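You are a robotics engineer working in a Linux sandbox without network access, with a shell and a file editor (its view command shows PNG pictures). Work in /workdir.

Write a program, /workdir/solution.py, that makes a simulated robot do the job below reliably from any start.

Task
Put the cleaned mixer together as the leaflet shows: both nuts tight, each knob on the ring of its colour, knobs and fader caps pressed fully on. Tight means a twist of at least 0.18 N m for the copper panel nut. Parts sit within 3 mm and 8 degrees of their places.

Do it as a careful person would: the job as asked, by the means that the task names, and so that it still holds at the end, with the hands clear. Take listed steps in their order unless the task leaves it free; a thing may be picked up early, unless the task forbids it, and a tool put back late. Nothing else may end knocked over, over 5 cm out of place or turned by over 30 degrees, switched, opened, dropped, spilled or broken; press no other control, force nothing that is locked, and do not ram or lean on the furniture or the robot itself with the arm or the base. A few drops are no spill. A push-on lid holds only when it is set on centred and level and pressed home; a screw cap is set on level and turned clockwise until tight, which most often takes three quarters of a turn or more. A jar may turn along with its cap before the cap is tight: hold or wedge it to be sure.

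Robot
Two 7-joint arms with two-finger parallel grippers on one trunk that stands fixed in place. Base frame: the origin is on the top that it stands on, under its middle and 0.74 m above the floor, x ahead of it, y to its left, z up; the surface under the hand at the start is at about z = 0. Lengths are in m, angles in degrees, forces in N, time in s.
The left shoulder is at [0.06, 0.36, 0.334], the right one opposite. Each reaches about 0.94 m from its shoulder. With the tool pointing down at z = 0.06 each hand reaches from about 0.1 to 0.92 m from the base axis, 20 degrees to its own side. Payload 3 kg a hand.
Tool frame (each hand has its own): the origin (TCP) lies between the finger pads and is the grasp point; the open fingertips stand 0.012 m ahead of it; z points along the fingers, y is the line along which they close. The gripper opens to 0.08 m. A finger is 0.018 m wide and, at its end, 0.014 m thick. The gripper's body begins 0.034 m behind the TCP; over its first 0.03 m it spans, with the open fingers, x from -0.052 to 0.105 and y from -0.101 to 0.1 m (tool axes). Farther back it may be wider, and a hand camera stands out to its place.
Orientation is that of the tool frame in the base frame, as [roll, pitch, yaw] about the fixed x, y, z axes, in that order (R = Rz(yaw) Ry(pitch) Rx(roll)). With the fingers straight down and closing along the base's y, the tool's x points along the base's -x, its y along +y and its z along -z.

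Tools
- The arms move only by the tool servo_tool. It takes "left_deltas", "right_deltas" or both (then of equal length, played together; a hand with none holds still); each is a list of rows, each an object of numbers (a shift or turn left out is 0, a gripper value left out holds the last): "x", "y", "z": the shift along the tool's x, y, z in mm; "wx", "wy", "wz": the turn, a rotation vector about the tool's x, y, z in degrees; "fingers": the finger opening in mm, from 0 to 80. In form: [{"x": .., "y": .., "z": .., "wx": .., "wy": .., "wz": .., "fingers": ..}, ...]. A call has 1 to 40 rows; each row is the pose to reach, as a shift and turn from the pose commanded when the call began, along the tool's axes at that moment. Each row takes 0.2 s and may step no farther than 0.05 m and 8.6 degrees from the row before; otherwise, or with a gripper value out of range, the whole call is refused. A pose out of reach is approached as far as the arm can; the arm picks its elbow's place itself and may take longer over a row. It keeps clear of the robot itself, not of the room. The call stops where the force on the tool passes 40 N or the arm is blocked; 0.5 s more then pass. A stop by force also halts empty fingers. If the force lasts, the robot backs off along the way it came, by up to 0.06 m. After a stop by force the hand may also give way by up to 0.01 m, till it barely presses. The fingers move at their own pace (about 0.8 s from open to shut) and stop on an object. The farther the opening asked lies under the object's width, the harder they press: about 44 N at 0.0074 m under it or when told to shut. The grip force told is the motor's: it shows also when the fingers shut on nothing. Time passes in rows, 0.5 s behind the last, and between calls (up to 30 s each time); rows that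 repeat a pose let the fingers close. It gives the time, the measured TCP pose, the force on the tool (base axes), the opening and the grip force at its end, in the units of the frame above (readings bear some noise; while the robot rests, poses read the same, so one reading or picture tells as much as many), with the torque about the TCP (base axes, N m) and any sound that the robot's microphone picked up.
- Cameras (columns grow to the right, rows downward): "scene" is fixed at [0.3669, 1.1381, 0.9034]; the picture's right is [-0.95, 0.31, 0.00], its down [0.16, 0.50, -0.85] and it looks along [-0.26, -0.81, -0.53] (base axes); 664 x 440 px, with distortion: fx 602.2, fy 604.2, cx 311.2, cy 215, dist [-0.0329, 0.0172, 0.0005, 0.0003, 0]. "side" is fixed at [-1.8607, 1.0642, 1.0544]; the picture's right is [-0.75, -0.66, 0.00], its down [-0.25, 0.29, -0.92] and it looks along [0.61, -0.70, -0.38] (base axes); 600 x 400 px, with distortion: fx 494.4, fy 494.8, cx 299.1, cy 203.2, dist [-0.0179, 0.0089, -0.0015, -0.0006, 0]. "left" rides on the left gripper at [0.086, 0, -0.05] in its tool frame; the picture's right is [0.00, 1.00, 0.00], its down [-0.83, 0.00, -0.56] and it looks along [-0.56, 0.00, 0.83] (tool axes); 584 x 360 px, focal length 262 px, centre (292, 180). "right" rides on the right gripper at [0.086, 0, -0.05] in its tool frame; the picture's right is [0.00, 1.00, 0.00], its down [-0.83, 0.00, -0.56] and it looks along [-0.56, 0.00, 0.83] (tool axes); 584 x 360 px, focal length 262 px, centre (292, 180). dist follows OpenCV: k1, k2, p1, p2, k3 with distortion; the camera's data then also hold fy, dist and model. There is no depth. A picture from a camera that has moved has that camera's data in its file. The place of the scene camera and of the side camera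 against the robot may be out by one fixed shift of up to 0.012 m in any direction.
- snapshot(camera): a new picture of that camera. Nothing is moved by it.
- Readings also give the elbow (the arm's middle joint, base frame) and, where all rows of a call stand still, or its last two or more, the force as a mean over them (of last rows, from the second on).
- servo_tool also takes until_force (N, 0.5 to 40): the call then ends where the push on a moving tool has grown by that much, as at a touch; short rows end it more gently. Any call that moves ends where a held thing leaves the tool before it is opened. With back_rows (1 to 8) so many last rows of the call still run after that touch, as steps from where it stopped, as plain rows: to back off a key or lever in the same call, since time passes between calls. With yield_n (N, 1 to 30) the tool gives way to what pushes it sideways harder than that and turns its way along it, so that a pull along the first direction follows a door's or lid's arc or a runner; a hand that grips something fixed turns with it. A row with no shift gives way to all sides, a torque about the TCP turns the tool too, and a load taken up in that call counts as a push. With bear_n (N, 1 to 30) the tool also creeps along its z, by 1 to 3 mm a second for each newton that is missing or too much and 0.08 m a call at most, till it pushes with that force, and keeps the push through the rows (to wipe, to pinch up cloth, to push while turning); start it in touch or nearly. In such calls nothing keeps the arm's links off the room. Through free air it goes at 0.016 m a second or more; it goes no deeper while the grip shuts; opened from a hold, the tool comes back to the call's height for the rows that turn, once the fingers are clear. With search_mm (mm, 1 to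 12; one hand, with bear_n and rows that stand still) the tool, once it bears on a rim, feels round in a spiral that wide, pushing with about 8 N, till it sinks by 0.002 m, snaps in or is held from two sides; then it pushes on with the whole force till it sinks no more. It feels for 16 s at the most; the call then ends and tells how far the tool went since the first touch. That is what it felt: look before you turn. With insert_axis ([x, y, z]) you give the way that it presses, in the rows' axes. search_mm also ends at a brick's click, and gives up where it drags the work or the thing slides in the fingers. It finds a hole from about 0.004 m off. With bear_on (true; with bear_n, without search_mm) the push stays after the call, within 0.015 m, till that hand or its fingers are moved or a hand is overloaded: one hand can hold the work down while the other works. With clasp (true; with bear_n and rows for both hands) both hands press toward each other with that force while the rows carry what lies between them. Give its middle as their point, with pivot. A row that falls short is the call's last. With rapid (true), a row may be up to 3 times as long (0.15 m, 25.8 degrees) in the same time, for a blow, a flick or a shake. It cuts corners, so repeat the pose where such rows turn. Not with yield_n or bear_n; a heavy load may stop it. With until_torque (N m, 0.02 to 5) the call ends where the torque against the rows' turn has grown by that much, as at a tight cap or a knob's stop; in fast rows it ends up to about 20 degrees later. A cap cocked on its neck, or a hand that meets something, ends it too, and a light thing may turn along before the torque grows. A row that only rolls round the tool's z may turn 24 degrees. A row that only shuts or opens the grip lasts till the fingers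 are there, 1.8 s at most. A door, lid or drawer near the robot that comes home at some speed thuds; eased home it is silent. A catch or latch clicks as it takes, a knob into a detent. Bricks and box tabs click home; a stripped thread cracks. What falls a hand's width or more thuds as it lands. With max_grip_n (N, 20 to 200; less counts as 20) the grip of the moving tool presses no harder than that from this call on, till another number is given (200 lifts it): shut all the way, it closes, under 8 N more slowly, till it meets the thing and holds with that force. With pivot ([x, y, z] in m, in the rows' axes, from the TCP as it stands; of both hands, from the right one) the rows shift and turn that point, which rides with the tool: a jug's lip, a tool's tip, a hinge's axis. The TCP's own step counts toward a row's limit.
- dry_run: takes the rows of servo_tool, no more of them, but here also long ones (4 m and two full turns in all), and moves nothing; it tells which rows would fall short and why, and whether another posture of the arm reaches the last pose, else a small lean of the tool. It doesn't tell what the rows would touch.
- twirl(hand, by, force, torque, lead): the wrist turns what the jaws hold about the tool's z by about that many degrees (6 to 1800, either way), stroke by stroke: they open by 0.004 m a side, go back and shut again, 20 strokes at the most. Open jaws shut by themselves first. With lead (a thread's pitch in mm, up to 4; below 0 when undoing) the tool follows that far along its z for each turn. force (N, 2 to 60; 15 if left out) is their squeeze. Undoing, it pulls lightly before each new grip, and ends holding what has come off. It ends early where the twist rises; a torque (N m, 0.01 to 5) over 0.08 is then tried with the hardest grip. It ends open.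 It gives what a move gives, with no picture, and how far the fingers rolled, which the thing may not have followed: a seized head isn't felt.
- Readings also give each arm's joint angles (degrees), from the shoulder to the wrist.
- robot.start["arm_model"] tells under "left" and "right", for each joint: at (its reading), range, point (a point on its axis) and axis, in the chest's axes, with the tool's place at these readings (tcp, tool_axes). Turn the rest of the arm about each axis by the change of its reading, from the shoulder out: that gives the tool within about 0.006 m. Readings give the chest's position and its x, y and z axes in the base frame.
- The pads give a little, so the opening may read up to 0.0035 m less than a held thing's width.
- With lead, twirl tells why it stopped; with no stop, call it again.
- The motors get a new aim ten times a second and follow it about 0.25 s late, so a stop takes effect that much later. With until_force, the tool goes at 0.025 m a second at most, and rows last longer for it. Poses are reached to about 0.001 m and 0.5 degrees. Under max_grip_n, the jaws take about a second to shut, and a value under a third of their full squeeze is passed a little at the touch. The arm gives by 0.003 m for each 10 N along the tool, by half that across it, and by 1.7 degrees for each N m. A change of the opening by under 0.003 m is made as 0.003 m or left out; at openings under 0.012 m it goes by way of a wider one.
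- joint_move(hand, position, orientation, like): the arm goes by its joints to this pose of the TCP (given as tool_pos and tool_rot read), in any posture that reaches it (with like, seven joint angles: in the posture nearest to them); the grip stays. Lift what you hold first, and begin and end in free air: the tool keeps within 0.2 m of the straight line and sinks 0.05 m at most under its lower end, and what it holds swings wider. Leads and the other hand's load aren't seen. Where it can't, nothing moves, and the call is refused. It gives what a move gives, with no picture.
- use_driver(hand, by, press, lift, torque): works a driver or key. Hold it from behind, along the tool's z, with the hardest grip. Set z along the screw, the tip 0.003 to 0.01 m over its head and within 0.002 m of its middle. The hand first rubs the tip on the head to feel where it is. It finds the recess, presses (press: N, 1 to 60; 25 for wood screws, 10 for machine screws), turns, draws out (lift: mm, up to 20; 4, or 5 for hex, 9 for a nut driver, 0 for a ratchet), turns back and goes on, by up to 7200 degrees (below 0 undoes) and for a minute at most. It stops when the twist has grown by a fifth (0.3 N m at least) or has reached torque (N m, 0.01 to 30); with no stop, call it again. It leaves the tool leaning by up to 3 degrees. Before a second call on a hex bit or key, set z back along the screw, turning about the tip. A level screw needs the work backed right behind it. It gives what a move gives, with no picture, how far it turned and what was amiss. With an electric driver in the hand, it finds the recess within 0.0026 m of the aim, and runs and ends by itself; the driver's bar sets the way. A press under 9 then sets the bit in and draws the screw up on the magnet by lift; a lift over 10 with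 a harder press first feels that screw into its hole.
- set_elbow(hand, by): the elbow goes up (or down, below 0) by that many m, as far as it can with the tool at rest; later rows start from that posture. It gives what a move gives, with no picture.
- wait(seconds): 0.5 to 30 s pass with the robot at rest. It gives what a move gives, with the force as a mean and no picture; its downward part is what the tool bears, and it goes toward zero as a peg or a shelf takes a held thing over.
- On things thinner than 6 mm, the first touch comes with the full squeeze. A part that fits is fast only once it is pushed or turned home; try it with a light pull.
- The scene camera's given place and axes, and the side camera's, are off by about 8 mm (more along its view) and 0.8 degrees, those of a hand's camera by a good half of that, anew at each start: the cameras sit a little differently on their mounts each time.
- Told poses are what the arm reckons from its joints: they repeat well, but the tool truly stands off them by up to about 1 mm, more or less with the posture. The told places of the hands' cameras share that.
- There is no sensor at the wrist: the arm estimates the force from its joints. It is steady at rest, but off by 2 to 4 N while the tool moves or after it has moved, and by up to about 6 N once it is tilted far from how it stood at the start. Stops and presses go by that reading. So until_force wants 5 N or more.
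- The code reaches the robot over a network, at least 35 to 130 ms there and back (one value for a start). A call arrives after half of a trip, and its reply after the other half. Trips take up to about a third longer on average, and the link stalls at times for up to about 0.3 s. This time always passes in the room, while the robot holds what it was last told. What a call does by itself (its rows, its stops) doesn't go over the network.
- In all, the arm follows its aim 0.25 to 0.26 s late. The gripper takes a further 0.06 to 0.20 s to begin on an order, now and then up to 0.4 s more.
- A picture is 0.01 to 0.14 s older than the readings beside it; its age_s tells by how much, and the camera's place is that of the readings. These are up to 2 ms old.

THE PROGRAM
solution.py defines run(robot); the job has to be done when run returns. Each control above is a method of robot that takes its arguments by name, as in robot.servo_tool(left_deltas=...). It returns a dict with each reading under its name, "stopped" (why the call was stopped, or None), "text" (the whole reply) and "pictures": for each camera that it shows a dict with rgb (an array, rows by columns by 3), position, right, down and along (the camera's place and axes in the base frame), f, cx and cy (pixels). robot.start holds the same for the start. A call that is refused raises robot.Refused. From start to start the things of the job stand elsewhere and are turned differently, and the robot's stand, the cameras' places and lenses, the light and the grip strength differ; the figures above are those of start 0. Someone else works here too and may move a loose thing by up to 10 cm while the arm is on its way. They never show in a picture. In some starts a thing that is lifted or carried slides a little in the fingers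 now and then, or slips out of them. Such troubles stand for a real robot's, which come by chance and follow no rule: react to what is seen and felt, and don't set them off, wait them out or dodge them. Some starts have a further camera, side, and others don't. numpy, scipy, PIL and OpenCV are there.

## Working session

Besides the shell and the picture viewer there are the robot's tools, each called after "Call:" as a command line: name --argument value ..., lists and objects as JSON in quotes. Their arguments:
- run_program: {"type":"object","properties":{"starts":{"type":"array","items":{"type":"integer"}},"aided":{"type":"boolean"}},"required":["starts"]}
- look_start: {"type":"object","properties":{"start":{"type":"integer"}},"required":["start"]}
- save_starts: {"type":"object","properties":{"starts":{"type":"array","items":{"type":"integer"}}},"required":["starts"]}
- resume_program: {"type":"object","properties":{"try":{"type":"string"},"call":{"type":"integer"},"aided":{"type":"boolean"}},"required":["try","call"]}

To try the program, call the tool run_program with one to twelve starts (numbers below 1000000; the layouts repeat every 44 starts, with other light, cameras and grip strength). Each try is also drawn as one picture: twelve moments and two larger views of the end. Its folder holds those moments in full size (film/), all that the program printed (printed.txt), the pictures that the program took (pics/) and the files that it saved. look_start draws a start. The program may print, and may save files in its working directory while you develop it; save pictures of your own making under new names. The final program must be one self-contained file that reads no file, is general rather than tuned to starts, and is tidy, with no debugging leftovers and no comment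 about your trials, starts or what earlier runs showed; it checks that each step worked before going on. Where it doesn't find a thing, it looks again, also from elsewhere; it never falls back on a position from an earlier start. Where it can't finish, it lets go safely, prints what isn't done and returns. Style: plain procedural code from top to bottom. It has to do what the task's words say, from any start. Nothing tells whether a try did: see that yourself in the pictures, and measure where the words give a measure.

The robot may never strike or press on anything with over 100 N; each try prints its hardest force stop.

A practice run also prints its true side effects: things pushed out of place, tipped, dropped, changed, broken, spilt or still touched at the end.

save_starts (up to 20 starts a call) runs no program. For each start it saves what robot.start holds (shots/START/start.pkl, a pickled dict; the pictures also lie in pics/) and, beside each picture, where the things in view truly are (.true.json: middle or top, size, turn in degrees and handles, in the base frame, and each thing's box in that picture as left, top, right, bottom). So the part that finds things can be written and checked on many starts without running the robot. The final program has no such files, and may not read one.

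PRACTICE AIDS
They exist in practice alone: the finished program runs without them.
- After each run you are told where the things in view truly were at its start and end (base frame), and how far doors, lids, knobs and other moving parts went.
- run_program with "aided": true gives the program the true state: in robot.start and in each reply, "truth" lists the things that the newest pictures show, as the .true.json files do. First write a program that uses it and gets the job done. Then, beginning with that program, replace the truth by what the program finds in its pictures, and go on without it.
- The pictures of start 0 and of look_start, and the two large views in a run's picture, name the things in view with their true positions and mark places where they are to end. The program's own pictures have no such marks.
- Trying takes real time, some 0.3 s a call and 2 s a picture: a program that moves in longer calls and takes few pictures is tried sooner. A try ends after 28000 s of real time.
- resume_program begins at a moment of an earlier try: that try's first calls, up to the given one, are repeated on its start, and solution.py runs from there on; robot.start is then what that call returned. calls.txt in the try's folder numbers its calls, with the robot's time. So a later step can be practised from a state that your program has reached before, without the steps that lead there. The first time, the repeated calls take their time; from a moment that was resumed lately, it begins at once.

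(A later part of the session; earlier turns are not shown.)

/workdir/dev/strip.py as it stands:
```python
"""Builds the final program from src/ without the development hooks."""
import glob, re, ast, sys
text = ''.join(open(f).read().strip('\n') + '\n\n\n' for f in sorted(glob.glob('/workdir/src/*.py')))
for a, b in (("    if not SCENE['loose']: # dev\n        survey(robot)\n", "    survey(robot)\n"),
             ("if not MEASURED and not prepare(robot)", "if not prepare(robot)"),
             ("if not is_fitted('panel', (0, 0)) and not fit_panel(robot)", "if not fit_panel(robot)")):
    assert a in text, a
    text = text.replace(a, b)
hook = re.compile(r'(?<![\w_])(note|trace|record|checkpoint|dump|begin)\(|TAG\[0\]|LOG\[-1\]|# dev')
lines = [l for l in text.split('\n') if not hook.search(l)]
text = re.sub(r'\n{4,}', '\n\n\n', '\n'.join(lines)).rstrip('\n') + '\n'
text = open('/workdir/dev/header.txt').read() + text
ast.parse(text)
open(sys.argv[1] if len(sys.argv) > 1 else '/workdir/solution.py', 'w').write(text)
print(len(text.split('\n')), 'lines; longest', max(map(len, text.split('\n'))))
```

```bash
cd /workdir && python3 dev/strip.py && python3 dev/lint.py solution.py && grep -n "note(\|TAG\|LOG\|checkpoint\|trace(\|record(\|dump(\|open(\|pickle\|truth\|# dev\|print(" solution.py; sed -n '1315,1686p' solution.py
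```

```text
1958 lines; longest 120
unused globals []
1957:    print('Not done: ' + '; '.join(undone + DOUBTS) if undone + DOUBTS else 'The mixer is put together.')
# ------------------------------------------------------------------ taking hold and letting go

PITCHES = np.array([0, 15, -15, 25, -24, 34, -28, 41, 45, 48, 52])
PITCHED = np.array([downward((0, 0, 0), 0, pitch)[:3, :3] for pitch in PITCHES])
FLAT_PITCHES = (-29, -32, 48, 50, 52, 55, 58)
SYMMETRY = {'card': 360, 'panel': 360, 'nut': 5, 'blue': 5, 'white': 5, 'cap': 180}
STROKE = 90     # degrees that a nut is turned at a time


def tool_at_seat(hand, kind, held, seat):
    options = [seat @ pose(rot=turn('z', angle)) @ inv(held) for angle in range(0, 360, SYMMETRY[kind])]
    wanted = yaw_of(seat) + (STROKE / 2 if kind == 'nut' else 0)
    return min(options, key=lambda T: abs(wrap(lean_and_roll(T)[1] - wanted)) + 0.1 * abs(wrist_at(hand, T) + 45))


def set_down_costs(kind, held):
    """For each pitch of the tool: how far from upright the held part would come to rest, as a cost."""
    turns = PITCHED @ held[:3, :3]
    leaning, quarters = lean(kind, turns), np.round(np.arccos(np.clip(turns[:, 2, 2], -1, 1)) / (np.pi / 2))
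    return np.where(leaning < 25, 100 * quarters + 2 * leaning + 0.2 * np.abs(PITCHES), 1000)


def large_grasps(thing):
    """A card is held by its middle pot, or by that pot's shaft where there is little room; the panel by a handle."""
    if thing['kind'] == 'card':
        holds = [(abs(pitch) * 2 + yaw / 20, 14, 30, downward((WHITE_X * MM, 0, z * MM), yaw, pitch))
                 for yaw in (0, 180) for pitch, z in ((0, 15), (14, 16.75), (-14, 16.75))]
        holds += [(150 + abs(yaw) / 4, 5.5, 18, downward((WHITE_X * MM, 0, 27 * MM), yaw))
                  for yaw in range(-180, 180, 30)]
    else:
        holds = [(yaw / 4 - y / 10, 9, 30, downward((0, y * MM, 24 * MM), yaw))
                 for yaw in (0, 180) for y in (92.5, -92.5)]
    return [{'cost': cost, 'tool': thing['pose'] @ hold, 'held': inv(hold), 'width': width * MM, 'opening': span * MM,
             'lift': 0.5 * MM, 'straight': True} for cost, width, span, hold in holds]


def highest_hold(kind, T, gripped):
    """How far the tool can be raised from T with the pads still on two opposite sides of the part."""
    held, lifts = inv(T) @ gripped, np.arange(26) * MM
    facing = SKIN[kind][:, 3:6] @ held[1, :3]
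    sides = [apply(held, SKIN[kind][side * facing > 0.8, :3]) - lifts[:, None, None] * T[2, :3] for side in (-1, 1)]
    depths = [np.minimum(0.012 - p[..., 2], 0.009 - np.abs(p[..., 0])).max(1) for p in sides]
    return lifts[np.min(depths, 0) > 3.5 * MM].max(initial=-1)


def small_grasps(part):
    """Straight from above, the part can be put on at once; held in any other way, it is first stood up elsewhere.
    The last resort, close to an arm's column, is a very flat hand that takes it with the fingertips alone."""
    kind, P, grasps = part['kind'], part['pose'], []
    axis = P[:3, np.argmin(np.abs(P[2, :3])) if kind == 'cap' else 2]
    first = np.degrees(np.arctan2(axis[1], axis[0])) if abs(axis[2]) < 0.95 else 0
    for yaw in first + np.arange(0, 360, 15):
        across = turn('z', yaw)[:, 1]
        gripped = squared(kind, P, across)
        skew = gap(P, gripped)[1]
        span, width = (np.ptp(SKIN[kind][:, :3] @ (across @ T[:3, :3])) for T in (P, gripped))
        for pitch, flat in [(p, False) for p in PITCHES if skew < 35] + [(p, True) for p in FLAT_PITCHES]:
            middle = downward(P[:3, 3], yaw, pitch) @ pose((0, 0, -7.5 * MM))
            later = set_down_costs(kind, inv(middle) @ gripped)[(PITCHES > -28) & (PITCHES < 52)].min()
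            for shift, play in ((0, 11), (0, 6), (4, 9), (-4, 9), (8, 9), (-8, 9)):
                T = middle @ pose((shift * MM, 0, 0))
                straight = tilt_of(P) < 5 and skew < 5 and pitch == 0 and shift == 0
                detour = 100 + later + 0.3 * abs(pitch) + 1.5 * skew + 0.75 * shift ** 2
                cost = 4 * (11 - play) + (0.5 * width / MM if straight else detour)
                lift = P[2, 3] - 1.5 * MM - apply(T, FINGER)[:, 2].min()
                if flat:
                    cost, lift = cost + 250, highest_hold(kind, T, gripped)
                grasps.append({'cost': cost, 'tool': T, 'held': inv(T) @ gripped, 'width': width - MM,
                               'opening': span + play * MM, 'lift': lift, 'straight': straight})
    return grasps


def effort(hand, T):
    """The cost of taking that hand to T."""
    return 50 * strain(hand, T) + 8 * is_parked(hand) + 0.08 * abs(wrist_at(hand, T) - wrist_at(hand, tool(hand))) + \
        0.1 * gap(tool(hand), T)[1] * (norm((tool(hand) - T)[:2, 3]) < 0.04)


def first_feasible(robot, options, thing, seat=None):
    """The cheapest option that has room and that the arm can follow. An option may be lifted a little for room."""
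    heights, failed = relief(2 * MM, [thing]), thing.setdefault('failed', [])
    ranked = [(option['cost'] + effort(hand, option['tool']), hand, option)
              for option in options if option['cost'] < 1000 for hand in option.get('hands', HANDS)]
    tries = 0
    for _, hand, option in sorted(ranked, key=lambda r: r[0]):
        points = hull(option['opening'])
        lift = max(0, 2 * MM - clearance(hand, option['tool'], points, heights))
        stops = [raised(option['tool'], lift)]
        alike = [T for h, T in failed if h == hand and np.less(gap(T, stops[0]), (0.015, 8)).all()]
        if lift > option['lift'] or any(strain(hand, stops[0]) > strain(hand, T) - 0.1 for T in alike):
            continue
        if seat is not None and option['straight']:
            stops.append(tool_at_seat(hand, thing['kind'], option['held'], seat))
            if clearance(hand, stops[1], points, heights) < 0 and thing['kind'] in ('card', 'panel'):
                continue
        if max(strain(hand, T) for T in stops) >= 1:
            continue
        if can_follow(robot, hand, stops):
            return dict(option, hand=hand, tool=stops[0], held=inv(stops[0]) @ option['tool'] @ option['held'])
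        failed.append((hand, stops[0]))
        tries += 1
        if tries > 80:
            break
    return None


def pick_up(robot, thing, seat):
    """Takes hold of the thing. Gives the grasp, or else why not: 'blocked', 'gone' or 'missed'."""
    looked, empty = None, False
    for _ in range(6):
        grasp = first_feasible(robot, (small_grasps if thing['kind'] in SKIN else large_grasps)(thing), thing, seat)
        if grasp is None:
            return 'blocked'
        hand, T = grasp['hand'], grasp['tool']
        if looked != hand or norm((tool(hand) - T)[:2, 3]) > 0.03 or gap(tool(hand), T)[1] > 32:
            if travel(robot, hand, raised(T, 0.06), fingers=0.06):
                thing['failed'].append((hand, T))
            elif inspect(robot, hand, thing):
                looked = hand
            else:
                return 'gone'
            continue
        move(robot, {hand: raised(T, tool(hand)[2, 3] - T[2, 3])}, 0.02, grasp['opening'])
        if lower(robot, hand, T, 0.005) < 3 * MM and norm((tool(hand) - T)[:2, 3]) < 3 * MM:
            actual = inv(tool(hand)) @ T @ grasp['held']
            actual[1, 3] = grasp['held'][1, 3]
            grip(robot, hand, 0)
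            if abs(opening(hand) - grasp['width']) < 2.5 * MM:
                return dict(grasp, held=actual)
            if not grasp['straight'] and grasp['width'] - 8 * MM < opening(hand) < grasp['opening'] - 3 * MM:
                return dict(grasp, held=actual, width=opening(hand))
            empty = not holding(hand)
            grip(robot, hand, grasp['opening'])
        else:
            thing['failed'].append((hand, T))
        rise(robot, hand, 0.06)
        if empty:
            return 'gone'
        looked = None
    return 'missed'


def carry(robot, grasp, thing, goal):
    """Takes the held thing to above the tool's goal; tells whether it got there."""
    for _ in range(2):
        stop = travel(robot, grasp['hand'], goal, thing, grasp['held'])
        if not stop or not still_held(robot, grasp):
            break
    return not stop and still_held(robot, grasp)


def still_held(robot, grasp):
    if abs(opening(grasp['hand']) - grasp['width']) > 2.5 * MM:
        NOW.update(robot.wait(seconds=0.5))
    return holding(grasp['hand'])


def let_go(robot, grasp, play=9 * MM):
    hand = grasp['hand']
    grip(robot, hand, opening(hand) + play, max_grip_n=200)
    rise(robot, hand, 0.045)


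def free_places(part, room, radius):
    """Places on the board near the part, with that much room round them and that far from the arms' columns."""
    free = cv2.distanceTransform(np.uint8(relief(without=[part]) < BOARD_Z + 3 * MM), cv2.DIST_L2, 3) * MM
    places = apply(SCENE['board'], lattice((-165, 45), (-360, 360), (0, 0), 30))
    lacking = np.maximum(room - ground(free, places), 0) + np.maximum(radius - from_columns(places), 0)
    costs = 100 * norm(places - part['pose'][:3, 3]) + 1500 * lacking
    return [(costs[k], places[k]) for k in np.argsort(costs)[:8]]


def ways_down(grasp, part):
    """The options for putting a held small part down; one that has to be turned further gets more room."""
    hand, held, kind, options = grasp['hand'], grasp['held'], part['kind'], []
    for pitch, cost in zip(PITCHES, set_down_costs(kind, held)):
        if cost >= 1000:
            continue
        room, radius = (0.13, 0.33) if cost > 90 or abs(pitch) > 30 else (0.06, 0.3)
        for (place_cost, place), yaw in product(free_places(part, room, radius), range(-180, 180, 30)):
            T = downward((0, 0, 0), yaw, pitch)
            offset = np.r_[(T @ held)[:2, 3], apply(T @ held, BODY[kind][0])[:, 2].min()]
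            options.append({'cost': cost + 0.3 * place_cost, 'tool': pose(np.r_[place[:2], BOARD_Z] - offset) @ T,
                            'held': held, 'opening': opening(hand) + 0.014, 'lift': 5 * MM, 'hands': [hand]})
    return options


def set_down(robot, grasp, part):
    """Puts a small part down where there is room, as near to upright as the hand can turn it."""
    hand = grasp['hand']
    rise(robot, hand, 0.04)
    options = ways_down(grasp, part)
    part['failed'] = []
    for _ in range(3):
        option = holding(hand) and first_feasible(robot, options, part)
        if option:
            if carry(robot, grasp, part, raised(option['tool'], 0.03)):
                lower(robot, hand, option['tool'], 0.003, 0.5 * MM)
                break
            part['failed'].append((hand, option['tool']))
    else:
        put_under(robot, grasp, part)
    part.update(pose=squared(part['kind'], tool(hand) @ grasp['held'], UP), views=[], failed=[], sure=1, handled=True)
    arrived = holding(hand)
    let_go(robot, grasp, 0.014)
    return arrived


def put_under(robot, grasp, thing):
    """Lowers a held thing straight down till it rests on something."""
    hand = grasp['hand']
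    if holding(hand):
        T = tool(hand)
        lower(robot, hand, raised(T, -apply(T, hull(opening(hand), thing['kind'], grasp['held']))[:, 2].min()), 0.003)


# ------------------------------------------------------------------ cards and panel

def check_hold(robot, grasp, thing):
    """Measures how a card or the panel hangs in the fingers; tells whether it was seen."""
    hand, model = grasp['hand'], MODEL[thing['kind']]
    view, expected = look(robot, hand), tool(hand) @ grasp['held']
    T, share = fit([view], model, expected, (3, 3, 3, 5, 5, 3), (8, 5, 3, 2))
    if share < 0.8:
        starts = [tool(hand) @ pose((x, 0, z), turn('y', angle)) @ grasp['held']
                  for x in (-4 * MM, 4 * MM) for z in (0, 5 * MM) for angle in (0, -8, 8, -16, 16)]
        starts += [tool(hand) @ pose(rot=turn('x', angle)) @ grasp['held'] for angle in (-5, 5, -10, 10)]
        T, share = best_of([(T, share)] + [fit([view], model, S, (5, 3, 5, 5, 8, 3), (10, 8, 5, 3, 2)) for S in starts])
    if share > 0.45:
        grasp['held'] = inv(tool(hand)) @ T
    return share > 0.45


def hover(robot, grasp, thing, seat):
    """Brings the held card or panel level and square, just over its seat, until a last look finds it so."""
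    hand = grasp['hand']
    for _ in range(4):
        if not still_held(robot, grasp) or not check_hold(robot, grasp, thing):
            return False
        goal = raised(seat, 0.025) @ inv(grasp['held'])
        if tilt_of(goal @ pose(rot=DOWN)) > 28:
            return False
        if np.less(gap(tool(hand), goal), (2.5 * MM, 1)).all():
            return not settle(robot, hand, goal)
        move(robot, {hand: raised(goal, max(0, tool(hand)[2, 3] - goal[2, 3]))}, 0.01)
        lower(robot, hand, goal, 0.005)
    return False


def lower_into(robot, grasp, thing, seat):
    """Takes the held card or panel to its seat and lets it down onto it; tells whether it is down."""
    hand = grasp['hand']
    for shift in ((0, 0), (0, 0), (1, 1), (-1, -1), (1, -1), (-1, 1)):
        move(robot, {hand: raised(tool(hand), 0.035)}, 0.008)
        if not still_held(robot, grasp):
            return False
        check_hold(robot, grasp, thing)
        aim = seat @ pose((*np.multiply(shift, 0.8 * MM), 0))
        above = raised(aim, 0.025) @ inv(grasp['held'])
        if not carry(robot, grasp, thing, above) or not hover(robot, grasp, thing, aim):
            return False
        goal = aim @ inv(grasp['held'])
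        lower(robot, hand, raised(goal, 0.017), 0.004)
        height = lower(robot, hand, goal, MM, 3 * MM)
        if height < 2.5 * MM or not holding(hand):
            return still_held(robot, grasp)
    return False


def give_back(robot, grasp, thing):
    """Lays the panel on its strips again, or a card where it was taken from; if it has slipped, notes where."""
    hand = grasp['hand']
    if holding(hand):
        rise(robot, hand, 0.03)
        check_hold(robot, grasp, thing)
        place = SCENE['rest'] if thing['kind'] == 'panel' else squared('cap', thing['pose'], UP)
        if place[2, 3] < PANEL_Z + 0.003 and carry(robot, grasp, thing, raised(place, 0.03) @ inv(grasp['held'])):
            check_hold(robot, grasp, thing)
            goal = place @ inv(grasp['held'])
            move(robot, {hand: raised(goal, tool(hand)[2, 3] - goal[2, 3])}, 0.01)
            lower(robot, hand, goal, 0.002, 3 * MM)
        else:
            put_under(robot, grasp, thing)
    T = tool(hand) @ grasp['held']
    thing['pose'] = raised(T, min(0, ground(relief(without=[thing]), T[:3, 3]) + 0.002 - T[2, 3]))
    let_go(robot, grasp, grasp['opening'] - grasp['width'])


def is_seated(robot, hand, thing, seat):
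    """Looks whether the card or panel lies in its seat, and notes its pose."""
    model = MODEL[thing['kind']]
    for distance, pitch in ((0.17 if thing['kind'] == 'card' else 0.21, 20), (0.2, 30)):
        T, share = fit([view_of(robot, hand, seat[:3, 3], distance, 0, pitch)], model, seat, (10, 10, 5, 5, 5, 5))
        worst = norm(apply(T, model['edges'][:, :3]) - apply(seat, model['edges'][:, :3])).max()
        thing['pose'] = T if share > 0.6 else seat
        if share > 0.6 and worst < 3.5 * MM:
            return True
    return False


def fit_card(robot, place):
    near = apply(SCENE['board'], (0, -0.3, 0))
    for _ in range(8):
        if not SCENE['cards'] and not find_cards(robot, near):
            return False
        card = min(SCENE['cards'], key=lambda c: c.get('trouble', 0) + gap(c['pose'], SCENE['case'])[0])
        grasp = pick_up(robot, card, seat_on(SCENE['case'], 'card', place))
        if isinstance(grasp, dict):
            hand = grasp['hand']
            seat = seat_on(MEASURED[hand], 'card', place)
            if lower_into(robot, grasp, card, seat):
                let_go(robot, grasp, grasp['opening'] - grasp['width'])
                if is_seated(robot, hand, card, seat):
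                    note_fitted(card, place)
                    return True
            else:
                give_back(robot, grasp, card)
            check_cards(robot, hand)
        near = card['pose'][:3, 3]
        card.update(trouble=card.get('trouble', 0) + (grasp == 'blocked'), failed=[])
        if grasp != 'blocked' or card['trouble'] > 1:
            forget(card)
            find_cards(robot, near, len(SCENE['cards']) + 1)
    return False


def check_cards(robot, hand):
    """After a mishap: measures the case again, and counts a card that has left its pins as loose."""
    before = MEASURED[hand]
    measure_case(robot, hand)
    MEASURED[OTHER[hand]] = MEASURED[hand] @ inv(before) @ MEASURED[OTHER[hand]]
    for card in SCENE['fitted']:
        if not is_seated(robot, hand, card, seat_on(MEASURED[hand], 'card', card['place'])):
            forget(card)
            SCENE['cards'].append(card)


def fit_cards(robot):
    for _ in range(7):
        empty = [(0, y) for y in reversed(CHANNELS) if not is_fitted('card', (0, y))]
        if not empty or not fit_card(robot, empty[0]):
            return not empty
    return False


def fit_panel(robot):
    """Seats the panel. If it won't go on, it is laid aside again while the cards are checked."""
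    panel = SCENE['panel']
    for _ in range(8):
        aside = gap(panel['pose'], SCENE['case'])[0] > 0.2
        grasp = pick_up(robot, panel, seat_on(SCENE['case'], 'panel', (0, 0)))
        if isinstance(grasp, dict):
            hand = grasp['hand']
            seat = seat_on(MEASURED[hand], 'panel', (0, 0))
            if aside and lower_into(robot, grasp, panel, seat):
                let_go(robot, grasp, grasp['opening'] - grasp['width'])
                if is_seated(robot, hand, panel, seat):
                    note_fitted(panel, (0, 0))
                    return True
            else:
                give_back(robot, grasp, panel)
        panel['failed'] = []
        if not find_panel(robot, hand_for(panel['pose'][:3, 3] + (0, 0.1, 0))):
            return False
        if isinstance(grasp, dict) and gap(panel['pose'], SCENE['case'])[0] > 0.2:
            check_cards(robot, hand)
            if not fit_cards(robot):
                return False
    return False


# ------------------------------------------------------------------ nuts, knobs and caps
```

Call:
run_program --starts '[30,31,32,33,34,35,36,37,38,39,40,41]'

```text
start 30: the program ran to its end; ended at 1357 s after 630 calls; force stops 1, the hardest at 55 N; side effects: none; picture: runs/055_start30/film.png
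truly, at the start (base frame, m): channel card middle [0.395, -0.155, 0.031], turned 101.0 degrees; channel card middle [0.42, -0.245, 0.031], turned 90.0 degrees; channel card middle [0.376, -0.404, 0.031], turned -41.0 degrees; mixer panel middle [0.41, 0.26, 0.04], turned -90.0 degrees; copper panel nut middle [0.29, 0.254, 0.019], turned 93.0 degrees; copper panel nut middle [0.186, 0.052, 0.007], turned 85.0 degrees; blue knob middle [0.22, -0.306, 0.021], turned 91.0 degrees; fader cap middle [0.256, -0.111, 0.02], turned 165.0 degrees; blue knob middle [0.255, -0.328, 0.021], turned -108.0 degrees; white knob middle [0.218, -0.201, 0.021], turned 122.0 degrees; fader cap middle [0.3, -0.091, 0.02], turned 112.0 degrees; fader cap middle [0.194, -0.045, 0.007], turned -138.0 degrees; mixer leaflet middle [0.639, -0.001, 0.133], turned -90.0 degrees; mixer case middle [0.415, 0.0, 0.037], turned -90.0 degrees; brown job board middle [0.365, 0.0, 0.012], turned -90.0 degrees
truly, at the end (base frame, m): channel card middle [0.417, 0.054, 0.049], turned -91.0 degrees; channel card middle [0.416, -0.001, 0.049], turned -91.0 degrees; channel card middle [0.415, -0.056, 0.049], turned -91.0 degrees; mixer panel middle [0.416, -0.001, 0.068], turned -91.0 degrees; copper panel nut middle [0.484, 0.089, 0.062], turned 36.0 degrees; copper panel nut middle [0.48, -0.093, 0.062], turned 99.0 degrees; blue knob middle [0.455, 0.053, 0.065], turned -134.0 degrees; white knob middle [0.42, 0.054, 0.065], turned 65.0 degrees; fader cap middle [0.376, 0.0, 0.064], turned -91.0 degrees; blue knob middle [0.454, -0.002, 0.065], turned 51.0 degrees; white knob middle [0.419, -0.001, 0.065], turned 155.0 degrees; fader cap middle [0.375, -0.055, 0.064], turned 89.0 degrees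; blue knob middle [0.453, -0.057, 0.065], turned -63.0 degrees; white knob middle [0.418, -0.056, 0.065], turned 113.0 degrees; fader cap middle [0.377, 0.055, 0.064], turned -91.0 degrees; door lever middle [0.664, 0.762, 0.281], turned to -0.0 degrees (shut 0.0, open 40.0)
truly, parts that move: door lever turns from 0 (shut) to 40 (open) degrees: -0 at the start, -0 to -0 on the way, -0 at the end
The mixer is put together.

start 31: the program ran to its end; ended at 1088 s after 508 calls; force stops 2, the hardest at 40 N; side effects: none; picture: runs/055_start31/film.png
truly, at the start (base frame, m): channel card middle [0.42, -0.17, 0.031], turned -90.0 degrees; channel card middle [0.42, -0.245, 0.031], turned 90.0 degrees; channel card middle [0.462, -0.412, 0.029], turned -61.0 degrees; mixer panel middle [0.41, 0.26, 0.04], turned -90.0 degrees; copper panel nut middle [0.232, 0.096, 0.019], turned 134.0 degrees; copper panel nut middle [0.229, 0.24, 0.019], turned -145.0 degrees; blue knob middle [0.225, -0.304, 0.021], turned -123.0 degrees; white knob middle [0.165, 0.119, 0.009], turned 124.0 degrees; fader cap middle [0.199, -0.223, 0.007], turned 112.0 degrees; blue knob middle [0.18, -0.004, 0.009], turned 70.0 degrees; white knob middle [0.174, 0.249, 0.009], turned 89.0 degrees; fader cap middle [0.22, -0.167, 0.02], turned 0.0 degrees; blue knob middle [0.303, -0.08, 0.021], turned -141.0 degrees; white knob middle [0.232, 0.151, 0.021], turned -79.0 degrees; fader cap middle [0.262, -0.38, 0.02], turned 86.0 degrees; mixer leaflet middle [0.644, 0.044, 0.133], turned -90.0 degrees
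truly, at the end (base frame, m): channel card middle [0.416, 0.055, 0.049], turned -90.0 degrees; channel card middle [0.416, 0.0, 0.049], turned -91.0 degrees; channel card middle [0.416, -0.055, 0.049], turned -91.0 degrees; mixer panel middle [0.417, 0.001, 0.068], turned -91.0 degrees; copper panel nut middle [0.48, -0.091, 0.062], turned 72.0 degrees; copper panel nut middle [0.483, 0.091, 0.062], turned -123.0 degrees; blue knob middle [0.454, 0.055, 0.065], turned 18.0 degrees; white knob middle [0.419, 0.0, 0.065], turned 93.0 degrees; fader cap middle [0.376, 0.056, 0.064], turned -90.0 degrees; blue knob middle [0.454, -0.055, 0.065], turned 69.0 degrees; white knob middle [0.419, 0.055, 0.065], turned -47.0 degrees; fader cap middle [0.376, -0.054, 0.064], turned 89.0 degrees; blue knob middle [0.454, 0.0, 0.065], turned -157.0 degrees; white knob middle [0.419, -0.055, 0.065], turned -168.0 degrees; fader cap middle [0.376, 0.001, 0.064], turned -91.0 degrees; work shorts middle [0.228, -0.82, 0.003], its own corners (two of the hem, then the upper outer ends) [[-0.01, -0.503, 0.006], [-0.009, -1.137, 0.006], [0.47, -1.018, 0.007], [0.469, -0.625, 0.011]], the middle of its top edge [0.47, -0.82, 0.002], 100% lying open
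The mixer is put together.

start 32: the program ran to its end; ended at 989 s after 475 calls; force stops 0; side effects: none; picture: runs/055_start32/film.png
truly, at the start (base frame, m): channel card middle [0.42, -0.17, 0.031], turned -90.0 degrees; channel card middle [0.42, -0.245, 0.031], turned 90.0 degrees; channel card middle [0.363, -0.382, 0.031], turned -52.0 degrees; mixer panel middle [0.41, 0.26, 0.04], turned -90.0 degrees; copper panel nut middle [0.197, 0.146, 0.007], turned 23.0 degrees; copper panel nut middle [0.235, 0.329, 0.019], turned 67.0 degrees; blue knob middle [0.237, -0.203, 0.021], turned 112.0 degrees; white knob middle [0.231, 0.024, 0.021], turned 153.0 degrees; fader cap middle [0.191, -0.067, 0.008], turned -108.0 degrees; blue knob middle [0.226, -0.032, 0.021], turned -114.0 degrees; white knob middle [0.236, 0.135, 0.021], turned -6.0 degrees; fader cap middle [0.246, -0.358, 0.02], turned -29.0 degrees; blue knob middle [0.218, 0.212, 0.021], turned -29.0 degrees; white knob middle [0.177, -0.125, 0.009], turned 125.0 degrees; fader cap middle [0.232, -0.068, 0.02], turned 90.0 degrees; mixer case middle [0.415, 0.0, 0.037], turned -90.0 degrees
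truly, at the end (base frame, m): channel card middle [0.418, 0.054, 0.049], turned -91.0 degrees; channel card middle [0.417, -0.001, 0.049], turned -91.0 degrees; channel card middle [0.416, -0.056, 0.049], turned -91.0 degrees; mixer panel middle [0.417, -0.001, 0.068], turned -91.0 degrees; copper panel nut middle [0.481, -0.092, 0.062], turned 44.0 degrees; copper panel nut middle [0.484, 0.09, 0.062], turned -45.0 degrees; blue knob middle [0.455, -0.001, 0.065], turned -159.0 degrees; white knob middle [0.421, 0.054, 0.065], turned 166.0 degrees; fader cap middle [0.377, 0.0, 0.064], turned -91.0 degrees; blue knob middle [0.454, -0.057, 0.065], turned -171.0 degrees; white knob middle [0.419, -0.056, 0.065], turned -17.0 degrees; fader cap middle [0.378, 0.055, 0.064], turned 90.0 degrees; blue knob middle [0.456, 0.054, 0.065], turned -119.0 degrees; white knob middle [0.42, -0.001, 0.065], turned 153.0 degrees; fader cap middle [0.376, -0.055, 0.064], turned 89.0 degrees; door lever middle [0.664, 0.761, 0.281], turned to -0.0 degrees (shut 0.0, open 40.0)
truly, parts that move: door lever turns from 0 (shut) to 40 (open) degrees: -0 at the start, -0 to -0 on the way, -0 at the end
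The mixer is put together.

start 33: the program ran to its end; ended at 1021 s after 477 calls; force stops 0; side effects: none; picture: runs/055_start33/film.png
truly, at the start (base frame, m): channel card middle [0.403, -0.145, 0.031], turned 91.0 degrees; channel card middle [0.42, -0.245, 0.031], turned 90.0 degrees; channel card middle [0.37, -0.408, 0.03], turned -42.0 degrees; mixer panel middle [0.41, 0.26, 0.04], turned -90.0 degrees; copper panel nut middle [0.234, 0.317, 0.019], turned 30.0 degrees; copper panel nut middle [0.173, 0.155, 0.007], turned 44.0 degrees; blue knob middle [0.173, -0.126, 0.009], turned 155.0 degrees; white knob middle [0.168, 0.078, 0.009], turned 117.0 degrees; fader cap middle [0.277, -0.062, 0.02], turned -156.0 degrees; blue knob middle [0.243, 0.001, 0.021], turned -30.0 degrees; white knob middle [0.186, 0.043, 0.009], turned 31.0 degrees; fader cap middle [0.224, -0.348, 0.02], turned 167.0 degrees; blue knob middle [0.246, 0.268, 0.021], turned 96.0 degrees; white knob middle [0.215, -0.213, 0.021], turned -24.0 degrees; fader cap middle [0.171, -0.18, 0.008], turned 129.0 degrees; mixer leaflet middle [0.64, 0.048, 0.133], turned -91.0 degrees
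truly, at the end (base frame, m): channel card middle [0.416, 0.053, 0.049], turned -91.0 degrees; channel card middle [0.415, -0.001, 0.049], turned -91.0 degrees; channel card middle [0.415, -0.057, 0.049], turned -91.0 degrees; mixer panel middle [0.415, -0.002, 0.068], turned -91.0 degrees; copper panel nut middle [0.483, 0.089, 0.062], turned -80.0 degrees; copper panel nut middle [0.48, -0.093, 0.062], turned -5.0 degrees; blue knob middle [0.453, -0.002, 0.065], turned -101.0 degrees; white knob middle [0.418, -0.002, 0.065], turned 86.0 degrees; fader cap middle [0.375, -0.056, 0.064], turned -91.0 degrees; blue knob middle [0.453, -0.057, 0.065], turned -30.0 degrees; white knob middle [0.418, -0.057, 0.065], turned 30.0 degrees; fader cap middle [0.376, 0.054, 0.064], turned -90.0 degrees; blue knob middle [0.454, 0.053, 0.065], turned -16.0 degrees; white knob middle [0.419, 0.053, 0.065], turned 65.0 degrees; fader cap middle [0.375, -0.001, 0.064], turned -90.0 degrees; work shorts middle [0.228, -0.82, 0.003], its own corners (two of the hem, then the upper outer ends) [[-0.01, -0.503, 0.006], [-0.01, -1.137, 0.006], [0.47, -1.018, 0.007], [0.469, -0.625, 0.011]], the middle of its top edge [0.47, -0.82, 0.002], 100% lying open
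The mixer is put together.

start 34: the program ran to its end; ended at 1303 s after 670 calls; force stops 0; side effects: none; picture: runs/055_start34/film.png
truly, at the start (base frame, m): channel card middle [0.42, -0.17, 0.031], turned -90.0 degrees; channel card middle [0.42, -0.245, 0.031], turned 90.0 degrees; channel card middle [0.435, -0.352, 0.031], turned 127.0 degrees; mixer panel middle [0.41, 0.26, 0.04], turned -90.0 degrees; copper panel nut middle [0.198, 0.309, 0.007], turned -47.0 degrees; copper panel nut middle [0.241, 0.027, 0.019], turned -129.0 degrees; blue knob middle [0.264, -0.355, 0.021], turned -174.0 degrees; white knob middle [0.215, -0.085, 0.021], turned -137.0 degrees; fader cap middle [0.271, -0.116, 0.02], turned 65.0 degrees; blue knob middle [0.231, -0.234, 0.021], turned 58.0 degrees; white knob middle [0.285, 0.35, 0.021], turned 81.0 degrees; fader cap middle [0.174, -0.05, 0.008], turned -9.0 degrees; blue knob middle [0.228, 0.095, 0.021], turned -129.0 degrees; white knob middle [0.189, 0.184, 0.009], turned 37.0 degrees; fader cap middle [0.18, -0.289, 0.008], turned 62.0 degrees; mixer leaflet middle [0.643, -0.052, 0.133], turned -90.0 degrees
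truly, at the end (base frame, m): channel card middle [0.417, 0.055, 0.049], turned -90.0 degrees; channel card middle [0.417, 0.001, 0.049], turned -90.0 degrees; channel card middle [0.416, -0.055, 0.049], turned -91.0 degrees; mixer panel middle [0.417, 0.001, 0.068], turned -90.0 degrees; copper panel nut middle [0.482, 0.091, 0.062], turned 163.0 degrees; copper panel nut middle [0.482, -0.091, 0.062], turned -159.0 degrees; blue knob middle [0.455, 0.055, 0.065], turned -114.0 degrees; white knob middle [0.419, -0.055, 0.065], turned -109.0 degrees; fader cap middle [0.377, 0.001, 0.064], turned 90.0 degrees; blue knob middle [0.455, 0.0, 0.065], turned 148.0 degrees; white knob middle [0.42, 0.001, 0.065], turned -10.0 degrees; fader cap middle [0.376, -0.054, 0.064], turned -90.0 degrees; blue knob middle [0.454, -0.055, 0.065], turned -130.0 degrees; white knob middle [0.42, 0.055, 0.065], turned 29.0 degrees; fader cap middle [0.377, 0.055, 0.064], turned 90.0 degrees; work shorts middle [0.228, -0.82, 0.003], its own corners (two of the hem, then the upper outer ends) [[-0.01, -0.503, 0.006], [-0.009, -1.137, 0.006], [0.47, -1.018, 0.007], [0.469, -0.625, 0.011]], the middle of its top edge [0.47, -0.82, 0.002], 100% lying open
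The mixer is put together.

start 35: the program ran to its end; ended at 1156 s after 547 calls; force stops 0; side effects: none; picture: runs/055_start35/film.png
truly, at the start (base frame, m): channel card middle [0.42, -0.17, 0.031], turned -90.0 degrees; channel card middle [0.42, -0.245, 0.031], turned 90.0 degrees; channel card middle [0.394, -0.374, 0.031], turned 87.0 degrees; mixer panel middle [0.41, 0.26, 0.04], turned -90.0 degrees; copper panel nut middle [0.189, 0.122, 0.007], turned 110.0 degrees; copper panel nut middle [0.233, -0.018, 0.019], turned 138.0 degrees; blue knob middle [0.182, -0.103, 0.008], turned -84.0 degrees; white knob middle [0.222, 0.239, 0.021], turned 50.0 degrees; fader cap middle [0.288, -0.243, 0.02], turned 71.0 degrees; blue knob middle [0.27, -0.304, 0.021], turned 30.0 degrees; white knob middle [0.277, 0.308, 0.021], turned 11.0 degrees; fader cap middle [0.187, -0.187, 0.008], turned 121.0 degrees; blue knob middle [0.194, 0.27, 0.008], turned 87.0 degrees; white knob middle [0.196, 0.04, 0.009], turned 58.0 degrees; fader cap middle [0.213, -0.329, 0.02], turned -52.0 degrees; mixer leaflet middle [0.64, 0.011, 0.133], turned -89.0 degrees
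truly, at the end (base frame, m): channel card middle [0.418, 0.056, 0.049], turned -91.0 degrees; channel card middle [0.417, 0.001, 0.049], turned -91.0 degrees; channel card middle [0.416, -0.054, 0.049], turned -91.0 degrees; mixer panel middle [0.417, 0.001, 0.068], turned -91.0 degrees; copper panel nut middle [0.484, 0.091, 0.062], turned 132.0 degrees; copper panel nut middle [0.481, -0.091, 0.062], turned 106.0 degrees; blue knob middle [0.455, 0.0, 0.065], turned 124.0 degrees; white knob middle [0.42, 0.001, 0.065], turned 49.0 degrees; fader cap middle [0.376, -0.054, 0.064], turned 89.0 degrees; blue knob middle [0.454, -0.055, 0.065], turned 134.0 degrees; white knob middle [0.419, -0.055, 0.065], turned -21.0 degrees; fader cap middle [0.377, 0.001, 0.064], turned -91.0 degrees; blue knob middle [0.456, 0.055, 0.065], turned -113.0 degrees; white knob middle [0.421, 0.056, 0.065], turned 61.0 degrees; fader cap middle [0.378, 0.056, 0.064], turned 89.0 degrees; door lever middle [0.664, 0.761, 0.281], turned to -0.0 degrees (shut 0.0, open 40.0)
truly, parts that move: door lever turns from 0 (shut) to 40 (open) degrees: -0 at the start, -0 to -0 on the way, -0 at the end
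The mixer is put together.

start 36: the program ran to its end; ended at 1212 s after 555 calls; force stops 0; side effects: none; picture: runs/055_start36/film.png
truly, at the start (base frame, m): channel card middle [0.369, -0.175, 0.031], turned 77.0 degrees; channel card middle [0.42, -0.245, 0.031], turned 90.0 degrees; channel card middle [0.385, -0.341, 0.031], turned 126.0 degrees; mixer panel middle [0.41, 0.26, 0.04], turned -90.0 degrees; copper panel nut middle [0.218, 0.001, 0.019], turned -118.0 degrees; copper panel nut middle [0.27, 0.357, 0.019], turned 93.0 degrees; blue knob middle [0.247, 0.125, 0.021], turned 39.0 degrees; white knob middle [0.187, 0.227, 0.008], turned -80.0 degrees; fader cap middle [0.27, -0.389, 0.02], turned -77.0 degrees; blue knob middle [0.25, -0.057, 0.021], turned -135.0 degrees; white knob middle [0.248, 0.296, 0.021], turned 52.0 degrees; fader cap middle [0.189, -0.043, 0.008], turned 94.0 degrees; blue knob middle [0.255, -0.127, 0.021], turned -17.0 degrees; white knob middle [0.197, 0.088, 0.009], turned 72.0 degrees; fader cap middle [0.192, -0.131, 0.007], turned -53.0 degrees; mixer leaflet middle [0.639, 0.008, 0.133], turned -89.0 degrees
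truly, at the end (base frame, m): channel card middle [0.417, 0.055, 0.049], turned -90.0 degrees; channel card middle [0.416, 0.001, 0.049], turned -90.0 degrees; channel card middle [0.416, -0.055, 0.049], turned -90.0 degrees; mixer panel middle [0.416, 0.001, 0.068], turned -90.0 degrees; copper panel nut middle [0.482, -0.091, 0.062], turned -153.0 degrees; copper panel nut middle [0.482, 0.091, 0.062], turned 93.0 degrees; blue knob middle [0.455, 0.055, 0.065], turned -52.0 degrees; white knob middle [0.42, 0.055, 0.065], turned 23.0 degrees; fader cap middle [0.376, 0.001, 0.064], turned -90.0 degrees; blue knob middle [0.454, -0.055, 0.065], turned -120.0 degrees; white knob middle [0.419, 0.001, 0.065], turned -68.0 degrees; fader cap middle [0.376, -0.055, 0.064], turned 90.0 degrees; blue knob middle [0.454, 0.001, 0.065], turned 72.0 degrees; white knob middle [0.419, -0.055, 0.065], turned 71.0 degrees; fader cap middle [0.377, 0.055, 0.064], turned 91.0 degrees; door lever middle [0.664, 0.761, 0.281], turned to -0.0 degrees (shut 0.0, open 40.0)
truly, parts that move: door lever turns from 0 (shut) to 40 (open) degrees: -0 at the start, -0 to -0 on the way, -0 at the end
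The mixer is put together.

start 37: the program ran to its end; ended at 1102 s after 525 calls; force stops 0; side effects: none; picture: runs/055_start37/film.png
truly, at the start (base frame, m): channel card middle [0.443, -0.16, 0.031], turned 71.0 degrees; channel card middle [0.489, -0.327, 0.031], turned 8.0 degrees; channel card middle [0.407, -0.391, 0.031], turned 180.0 degrees; mixer panel middle [0.41, 0.26, 0.04], turned -90.0 degrees; copper panel nut middle [0.197, 0.109, 0.012], turned -89.0 degrees; copper panel nut middle [0.29, 0.274, 0.019], turned -96.0 degrees; blue knob middle [0.186, -0.232, 0.008], turned -75.0 degrees; white knob middle [0.28, 0.342, 0.021], turned -90.0 degrees; fader cap middle [0.263, 0.032, 0.02], turned 116.0 degrees; blue knob middle [0.216, -0.303, 0.021], turned -32.0 degrees; white knob middle [0.305, -0.116, 0.021], turned -126.0 degrees; fader cap middle [0.29, -0.378, 0.02], turned -1.0 degrees; blue knob middle [0.168, 0.103, 0.009], turned 142.0 degrees; white knob middle [0.269, -0.201, 0.021], turned 162.0 degrees; fader cap middle [0.19, -0.143, 0.008], turned 32.0 degrees; mixer leaflet middle [0.645, -0.002, 0.133], turned -91.0 degrees
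truly, at the end (base frame, m): channel card middle [0.419, 0.055, 0.049], turned -91.0 degrees; channel card middle [0.417, -0.001, 0.049], turned -91.0 degrees; channel card middle [0.416, -0.055, 0.049], turned -92.0 degrees; mixer panel middle [0.417, 0.0, 0.068], turned -91.0 degrees; copper panel nut middle [0.485, 0.089, 0.061], turned -80.0 degrees; copper panel nut middle [0.481, -0.093, 0.062], turned -145.0 degrees; blue knob middle [0.457, 0.054, 0.065], turned 112.0 degrees; white knob middle [0.422, 0.055, 0.065], turned 179.0 degrees; fader cap middle [0.376, -0.054, 0.064], turned 89.0 degrees; blue knob middle [0.455, -0.002, 0.065], turned 131.0 degrees; white knob middle [0.419, -0.055, 0.065], turned -114.0 degrees; fader cap middle [0.379, 0.055, 0.064], turned 89.0 degrees; blue knob middle [0.454, -0.056, 0.065], turned 124.0 degrees; white knob middle [0.42, -0.001, 0.065], turned 176.0 degrees; fader cap middle [0.377, 0.0, 0.064], turned 88.0 degrees; door lever middle [0.664, 0.762, 0.281], turned to -0.0 degrees (shut 0.0, open 40.0)
truly, parts that move: door lever turns from 0 (shut) to 40 (open) degrees: -0 at the start, -0 to -0 on the way, -0 at the end
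The mixer is put together.

start 38: the program ran to its end; ended at 1430 s after 685 calls; force stops 0; side effects: none; picture: runs/055_start38/film.png
truly, at the start (base frame, m): channel card middle [0.42, -0.22, 0.031], turned -90.0 degrees; channel card middle [0.42, -0.295, 0.031], turned 90.0 degrees; channel card middle [0.413, -0.424, 0.031], turned -108.0 degrees; mixer panel middle [0.41, 0.21, 0.04], turned -90.0 degrees; copper panel nut middle [0.228, 0.065, 0.019], turned 10.0 degrees; copper panel nut middle [0.221, 0.165, 0.019], turned -55.0 degrees; blue knob middle [0.237, -0.079, 0.021], turned -49.0 degrees; white knob middle [0.193, -0.211, 0.009], turned 125.0 degrees; fader cap middle [0.296, -0.079, 0.02], turned -45.0 degrees; blue knob middle [0.175, -0.172, 0.009], turned 158.0 degrees; white knob middle [0.184, 0.234, 0.008], turned -85.0 degrees; fader cap middle [0.181, -0.036, 0.008], turned 96.0 degrees; blue knob middle [0.294, -0.211, 0.021], turned 44.0 degrees; white knob middle [0.28, 0.063, 0.021], turned 24.0 degrees; fader cap middle [0.185, -0.287, 0.008], turned -36.0 degrees; mixer leaflet middle [0.64, -0.124, 0.133], turned -90.0 degrees
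truly, at the end (base frame, m): channel card middle [0.416, 0.007, 0.049], turned -90.0 degrees; channel card middle [0.416, -0.049, 0.049], turned -90.0 degrees; channel card middle [0.415, -0.104, 0.049], turned -90.0 degrees; mixer panel middle [0.416, -0.048, 0.068], turned -90.0 degrees; copper panel nut middle [0.482, -0.14, 0.062], turned -55.0 degrees; copper panel nut middle [0.482, 0.042, 0.062], turned -11.0 degrees; blue knob middle [0.453, -0.104, 0.065], turned -34.0 degrees; white knob middle [0.419, -0.049, 0.065], turned 124.0 degrees; fader cap middle [0.375, -0.105, 0.064], turned -90.0 degrees; blue knob middle [0.454, 0.007, 0.065], turned -171.0 degrees; white knob middle [0.419, 0.007, 0.065], turned 22.0 degrees; fader cap middle [0.376, 0.007, 0.064], turned 90.0 degrees; blue knob middle [0.454, -0.049, 0.065], turned 134.0 degrees; white knob middle [0.418, -0.104, 0.065], turned 39.0 degrees; fader cap middle [0.376, -0.049, 0.064], turned 91.0 degrees; work shorts middle [0.228, -0.87, 0.003], its own corners (two of the hem, then the upper outer ends) [[-0.01, -0.553, 0.006], [-0.01, -1.187, 0.006], [0.47, -1.068, 0.007], [0.469, -0.675, 0.011]], the middle of its top edge [0.47, -0.87, 0.002], 100% lying open
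The mixer is put together.

start 39: the program ran to its end; ended at 1029 s after 489 calls; force stops 0; side effects: none; picture: runs/055_start39/film.png
truly, at the start (base frame, m): channel card middle [0.42, -0.17, 0.031], turned -90.0 degrees; channel card middle [0.42, -0.245, 0.031], turned 90.0 degrees; channel card middle [0.364, -0.442, 0.019], turned -103.0 degrees; mixer panel middle [0.41, 0.26, 0.04], turned -90.0 degrees; copper panel nut middle [0.18, -0.042, 0.007], turned -167.0 degrees; copper panel nut middle [0.245, 0.119, 0.019], turned 94.0 degrees; blue knob middle [0.244, -0.191, 0.021], turned 146.0 degrees; white knob middle [0.212, 0.015, 0.021], turned 126.0 degrees; fader cap middle [0.294, -0.029, 0.02], turned -56.0 degrees; blue knob middle [0.199, -0.221, 0.009], turned 15.0 degrees; white knob middle [0.197, -0.095, 0.009], turned -157.0 degrees; fader cap middle [0.178, -0.151, 0.008], turned 161.0 degrees; blue knob middle [0.272, -0.11, 0.021], turned 135.0 degrees; white knob middle [0.178, 0.113, 0.009], turned 158.0 degrees; fader cap middle [0.236, -0.366, 0.02], turned 174.0 degrees; mixer leaflet middle [0.644, 0.015, 0.133], turned -91.0 degrees
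truly, at the end (base frame, m): channel card middle [0.418, 0.054, 0.049], turned -90.0 degrees; channel card middle [0.417, -0.001, 0.049], turned -91.0 degrees; channel card middle [0.415, -0.055, 0.049], turned -91.0 degrees; mixer panel middle [0.417, -0.001, 0.068], turned -91.0 degrees; copper panel nut middle [0.482, -0.092, 0.062], turned -174.0 degrees; copper panel nut middle [0.484, 0.09, 0.062], turned 117.0 degrees; blue knob middle [0.455, -0.002, 0.065], turned -124.0 degrees; white knob middle [0.418, -0.055, 0.065], turned 156.0 degrees; fader cap middle [0.375, -0.055, 0.064], turned -92.0 degrees; blue knob middle [0.456, 0.054, 0.065], turned 15.0 degrees; white knob middle [0.42, -0.002, 0.065], turned -159.0 degrees; fader cap middle [0.377, -0.001, 0.064], turned -91.0 degrees; blue knob middle [0.453, -0.056, 0.065], turned 159.0 degrees; white knob middle [0.421, 0.054, 0.065], turned 67.0 degrees; fader cap middle [0.378, 0.055, 0.064], turned -91.0 degrees; door lever middle [0.664, 0.761, 0.281], turned to -0.0 degrees (shut 0.0, open 40.0)
truly, parts that move: door lever turns from 0 (shut) to 40 (open) degrees: -0 at the start, -0 to -0 on the way, -0 at the end
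The mixer is put together.

start 40: the program ran to its end; ended at 1022 s after 511 calls; force stops 0; side effects: none; picture: runs/055_start40/film.png
truly, at the start (base frame, m): channel card middle [0.399, -0.253, 0.031], turned 78.0 degrees; channel card middle [0.321, -0.488, 0.031], turned -98.0 degrees; channel card middle [0.482, -0.383, 0.031], turned 160.0 degrees; mixer panel middle [0.41, 0.16, 0.04], turned -90.0 degrees; copper panel nut middle [0.291, 0.074, 0.019], turned -72.0 degrees; copper panel nut middle [0.24, -0.06, 0.019], turned -174.0 degrees; blue knob middle [0.179, -0.052, 0.009], turned -153.0 degrees; white knob middle [0.176, 0.098, 0.009], turned -68.0 degrees; fader cap middle [0.259, -0.23, 0.02], turned 17.0 degrees; blue knob middle [0.22, -0.113, 0.021], turned 139.0 degrees; white knob middle [0.279, 0.015, 0.021], turned -44.0 degrees; fader cap middle [0.217, -0.248, 0.02], turned 49.0 degrees; blue knob middle [0.27, -0.163, 0.021], turned -1.0 degrees; white knob middle [0.182, -0.098, 0.009], turned -175.0 degrees; fader cap middle [0.279, -0.103, 0.02], turned 120.0 degrees; mixer leaflet middle [0.645, -0.086, 0.133], turned -90.0 degrees
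truly, at the end (base frame, m): channel card middle [0.417, -0.045, 0.049], turned -91.0 degrees; channel card middle [0.414, -0.155, 0.049], turned -92.0 degrees; channel card middle [0.416, -0.1, 0.049], turned -91.0 degrees; mixer panel middle [0.415, -0.1, 0.068], turned -92.0 degrees; copper panel nut middle [0.479, -0.192, 0.062], turned -116.0 degrees; copper panel nut middle [0.483, -0.01, 0.061], turned -137.0 degrees; blue knob middle [0.452, -0.156, 0.065], turned -156.0 degrees; white knob middle [0.42, -0.045, 0.065], turned -160.0 degrees; fader cap middle [0.376, -0.1, 0.064], turned 88.0 degrees; blue knob middle [0.454, -0.101, 0.065], turned -133.0 degrees; white knob middle [0.417, -0.155, 0.065], turned -30.0 degrees; fader cap middle [0.377, -0.044, 0.064], turned 88.0 degrees; blue knob middle [0.455, -0.046, 0.065], turned 13.0 degrees; white knob middle [0.419, -0.1, 0.065], turned -162.0 degrees; fader cap middle [0.374, -0.154, 0.064], turned 88.0 degrees; door lever middle [0.664, 0.662, 0.281], turned to -0.0 degrees (shut 0.0, open 40.0)
truly, parts that move: door lever turns from 0 (shut) to 40 (open) degrees: -0 at the start, -0 to -0 on the way, -0 at the end
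The mixer is put together.

start 41: the program ran to its end; ended at 1006 s after 475 calls; force stops 0; side effects: none; picture: runs/055_start41/film.png
truly, at the start (base frame, m): channel card middle [0.42, -0.17, 0.031], turned -90.0 degrees; channel card middle [0.441, -0.25, 0.031], turned 108.0 degrees; channel card middle [0.463, -0.4, 0.031], turned 175.0 degrees; mixer panel middle [0.41, 0.26, 0.04], turned -90.0 degrees; copper panel nut middle [0.287, -0.097, 0.019], turned 127.0 degrees; copper panel nut middle [0.264, 0.314, 0.019], turned 96.0 degrees; blue knob middle [0.178, 0.19, 0.009], turned -49.0 degrees; white knob middle [0.195, -0.056, 0.009], turned 167.0 degrees; fader cap middle [0.286, 0.137, 0.02], turned 180.0 degrees; blue knob middle [0.224, 0.162, 0.021], turned -9.0 degrees; white knob middle [0.216, 0.341, 0.021], turned 177.0 degrees; fader cap middle [0.277, -0.005, 0.02], turned -105.0 degrees; blue knob middle [0.166, 0.082, 0.009], turned 81.0 degrees; white knob middle [0.303, -0.376, 0.021], turned -44.0 degrees; fader cap middle [0.179, -0.185, 0.008], turned -89.0 degrees; mixer leaflet middle [0.644, 0.009, 0.133], turned -90.0 degrees
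truly, at the end (base frame, m): channel card middle [0.417, 0.055, 0.049], turned -91.0 degrees; channel card middle [0.416, 0.001, 0.049], turned -91.0 degrees; channel card middle [0.416, -0.055, 0.049], turned -91.0 degrees; mixer panel middle [0.416, 0.0, 0.068], turned -91.0 degrees; copper panel nut middle [0.481, -0.092, 0.062], turned 105.0 degrees; copper panel nut middle [0.483, 0.09, 0.062], turned 95.0 degrees; blue knob middle [0.455, 0.055, 0.065], turned -116.0 degrees; white knob middle [0.419, -0.055, 0.065], turned 164.0 degrees; fader cap middle [0.376, 0.001, 0.064], turned 90.0 degrees; blue knob middle [0.454, 0.0, 0.065], turned -38.0 degrees; white knob middle [0.42, 0.055, 0.065], turned 14.0 degrees; fader cap middle [0.376, -0.055, 0.064], turned -91.0 degrees; blue knob middle [0.454, -0.056, 0.065], turned 65.0 degrees; white knob middle [0.419, 0.001, 0.065], turned 45.0 degrees; fader cap middle [0.377, 0.056, 0.064], turned 90.0 degrees; work shorts middle [0.228, -0.82, 0.003], its own corners (two of the hem, then the upper outer ends) [[-0.01, -0.503, 0.006], [-0.01, -1.137, 0.006], [0.47, -1.018, 0.007], [0.469, -0.625, 0.011]], the middle of its top edge [0.47, -0.82, 0.002], 100% lying open
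The mixer is put together.
```

```bash
cd /workdir && cp solution.py old/final_055.py && md5sum solution.py && ls runs/055_start30 runs/055_start30/film && cat runs/055_start30/printed.txt | head; awk '{$1="";$2="";print}' runs/055_start3{0,1}/calls.txt | sort | uniq -c | sort -rn | head; head -3 runs/055_start30/calls.txt; ls runs/055_start30/pics | sed -n '9,14p'; ls runs/055_start30/pics | wc -l
```

```text
e55daa05808734bd6580e0d3daf2db7f  solution.py
runs/055_start30:
calls.txt
film
film.png
pics
printed.txt
solution.py

runs/055_start30/film:
00_0s.png
01_43s.png
02_88s.png
03_151s.png
04_211s.png
05_315s.png
06_461s.png
07_641s.png
08_839s.png
09_1039s.png
10_1221s.png
11_1357s.png
The mixer is put together.
    887   s servo_tool
    144   s snapshot
     86   s dry_run
     19   s joint_move
      2   s wait
1 1.4 s servo_tool
2 1.6 s snapshot
3 1.7 s snapshot
002_left.json
002_left.png
003_right.json
003_right.png
005_left.json
005_left.png
164
```

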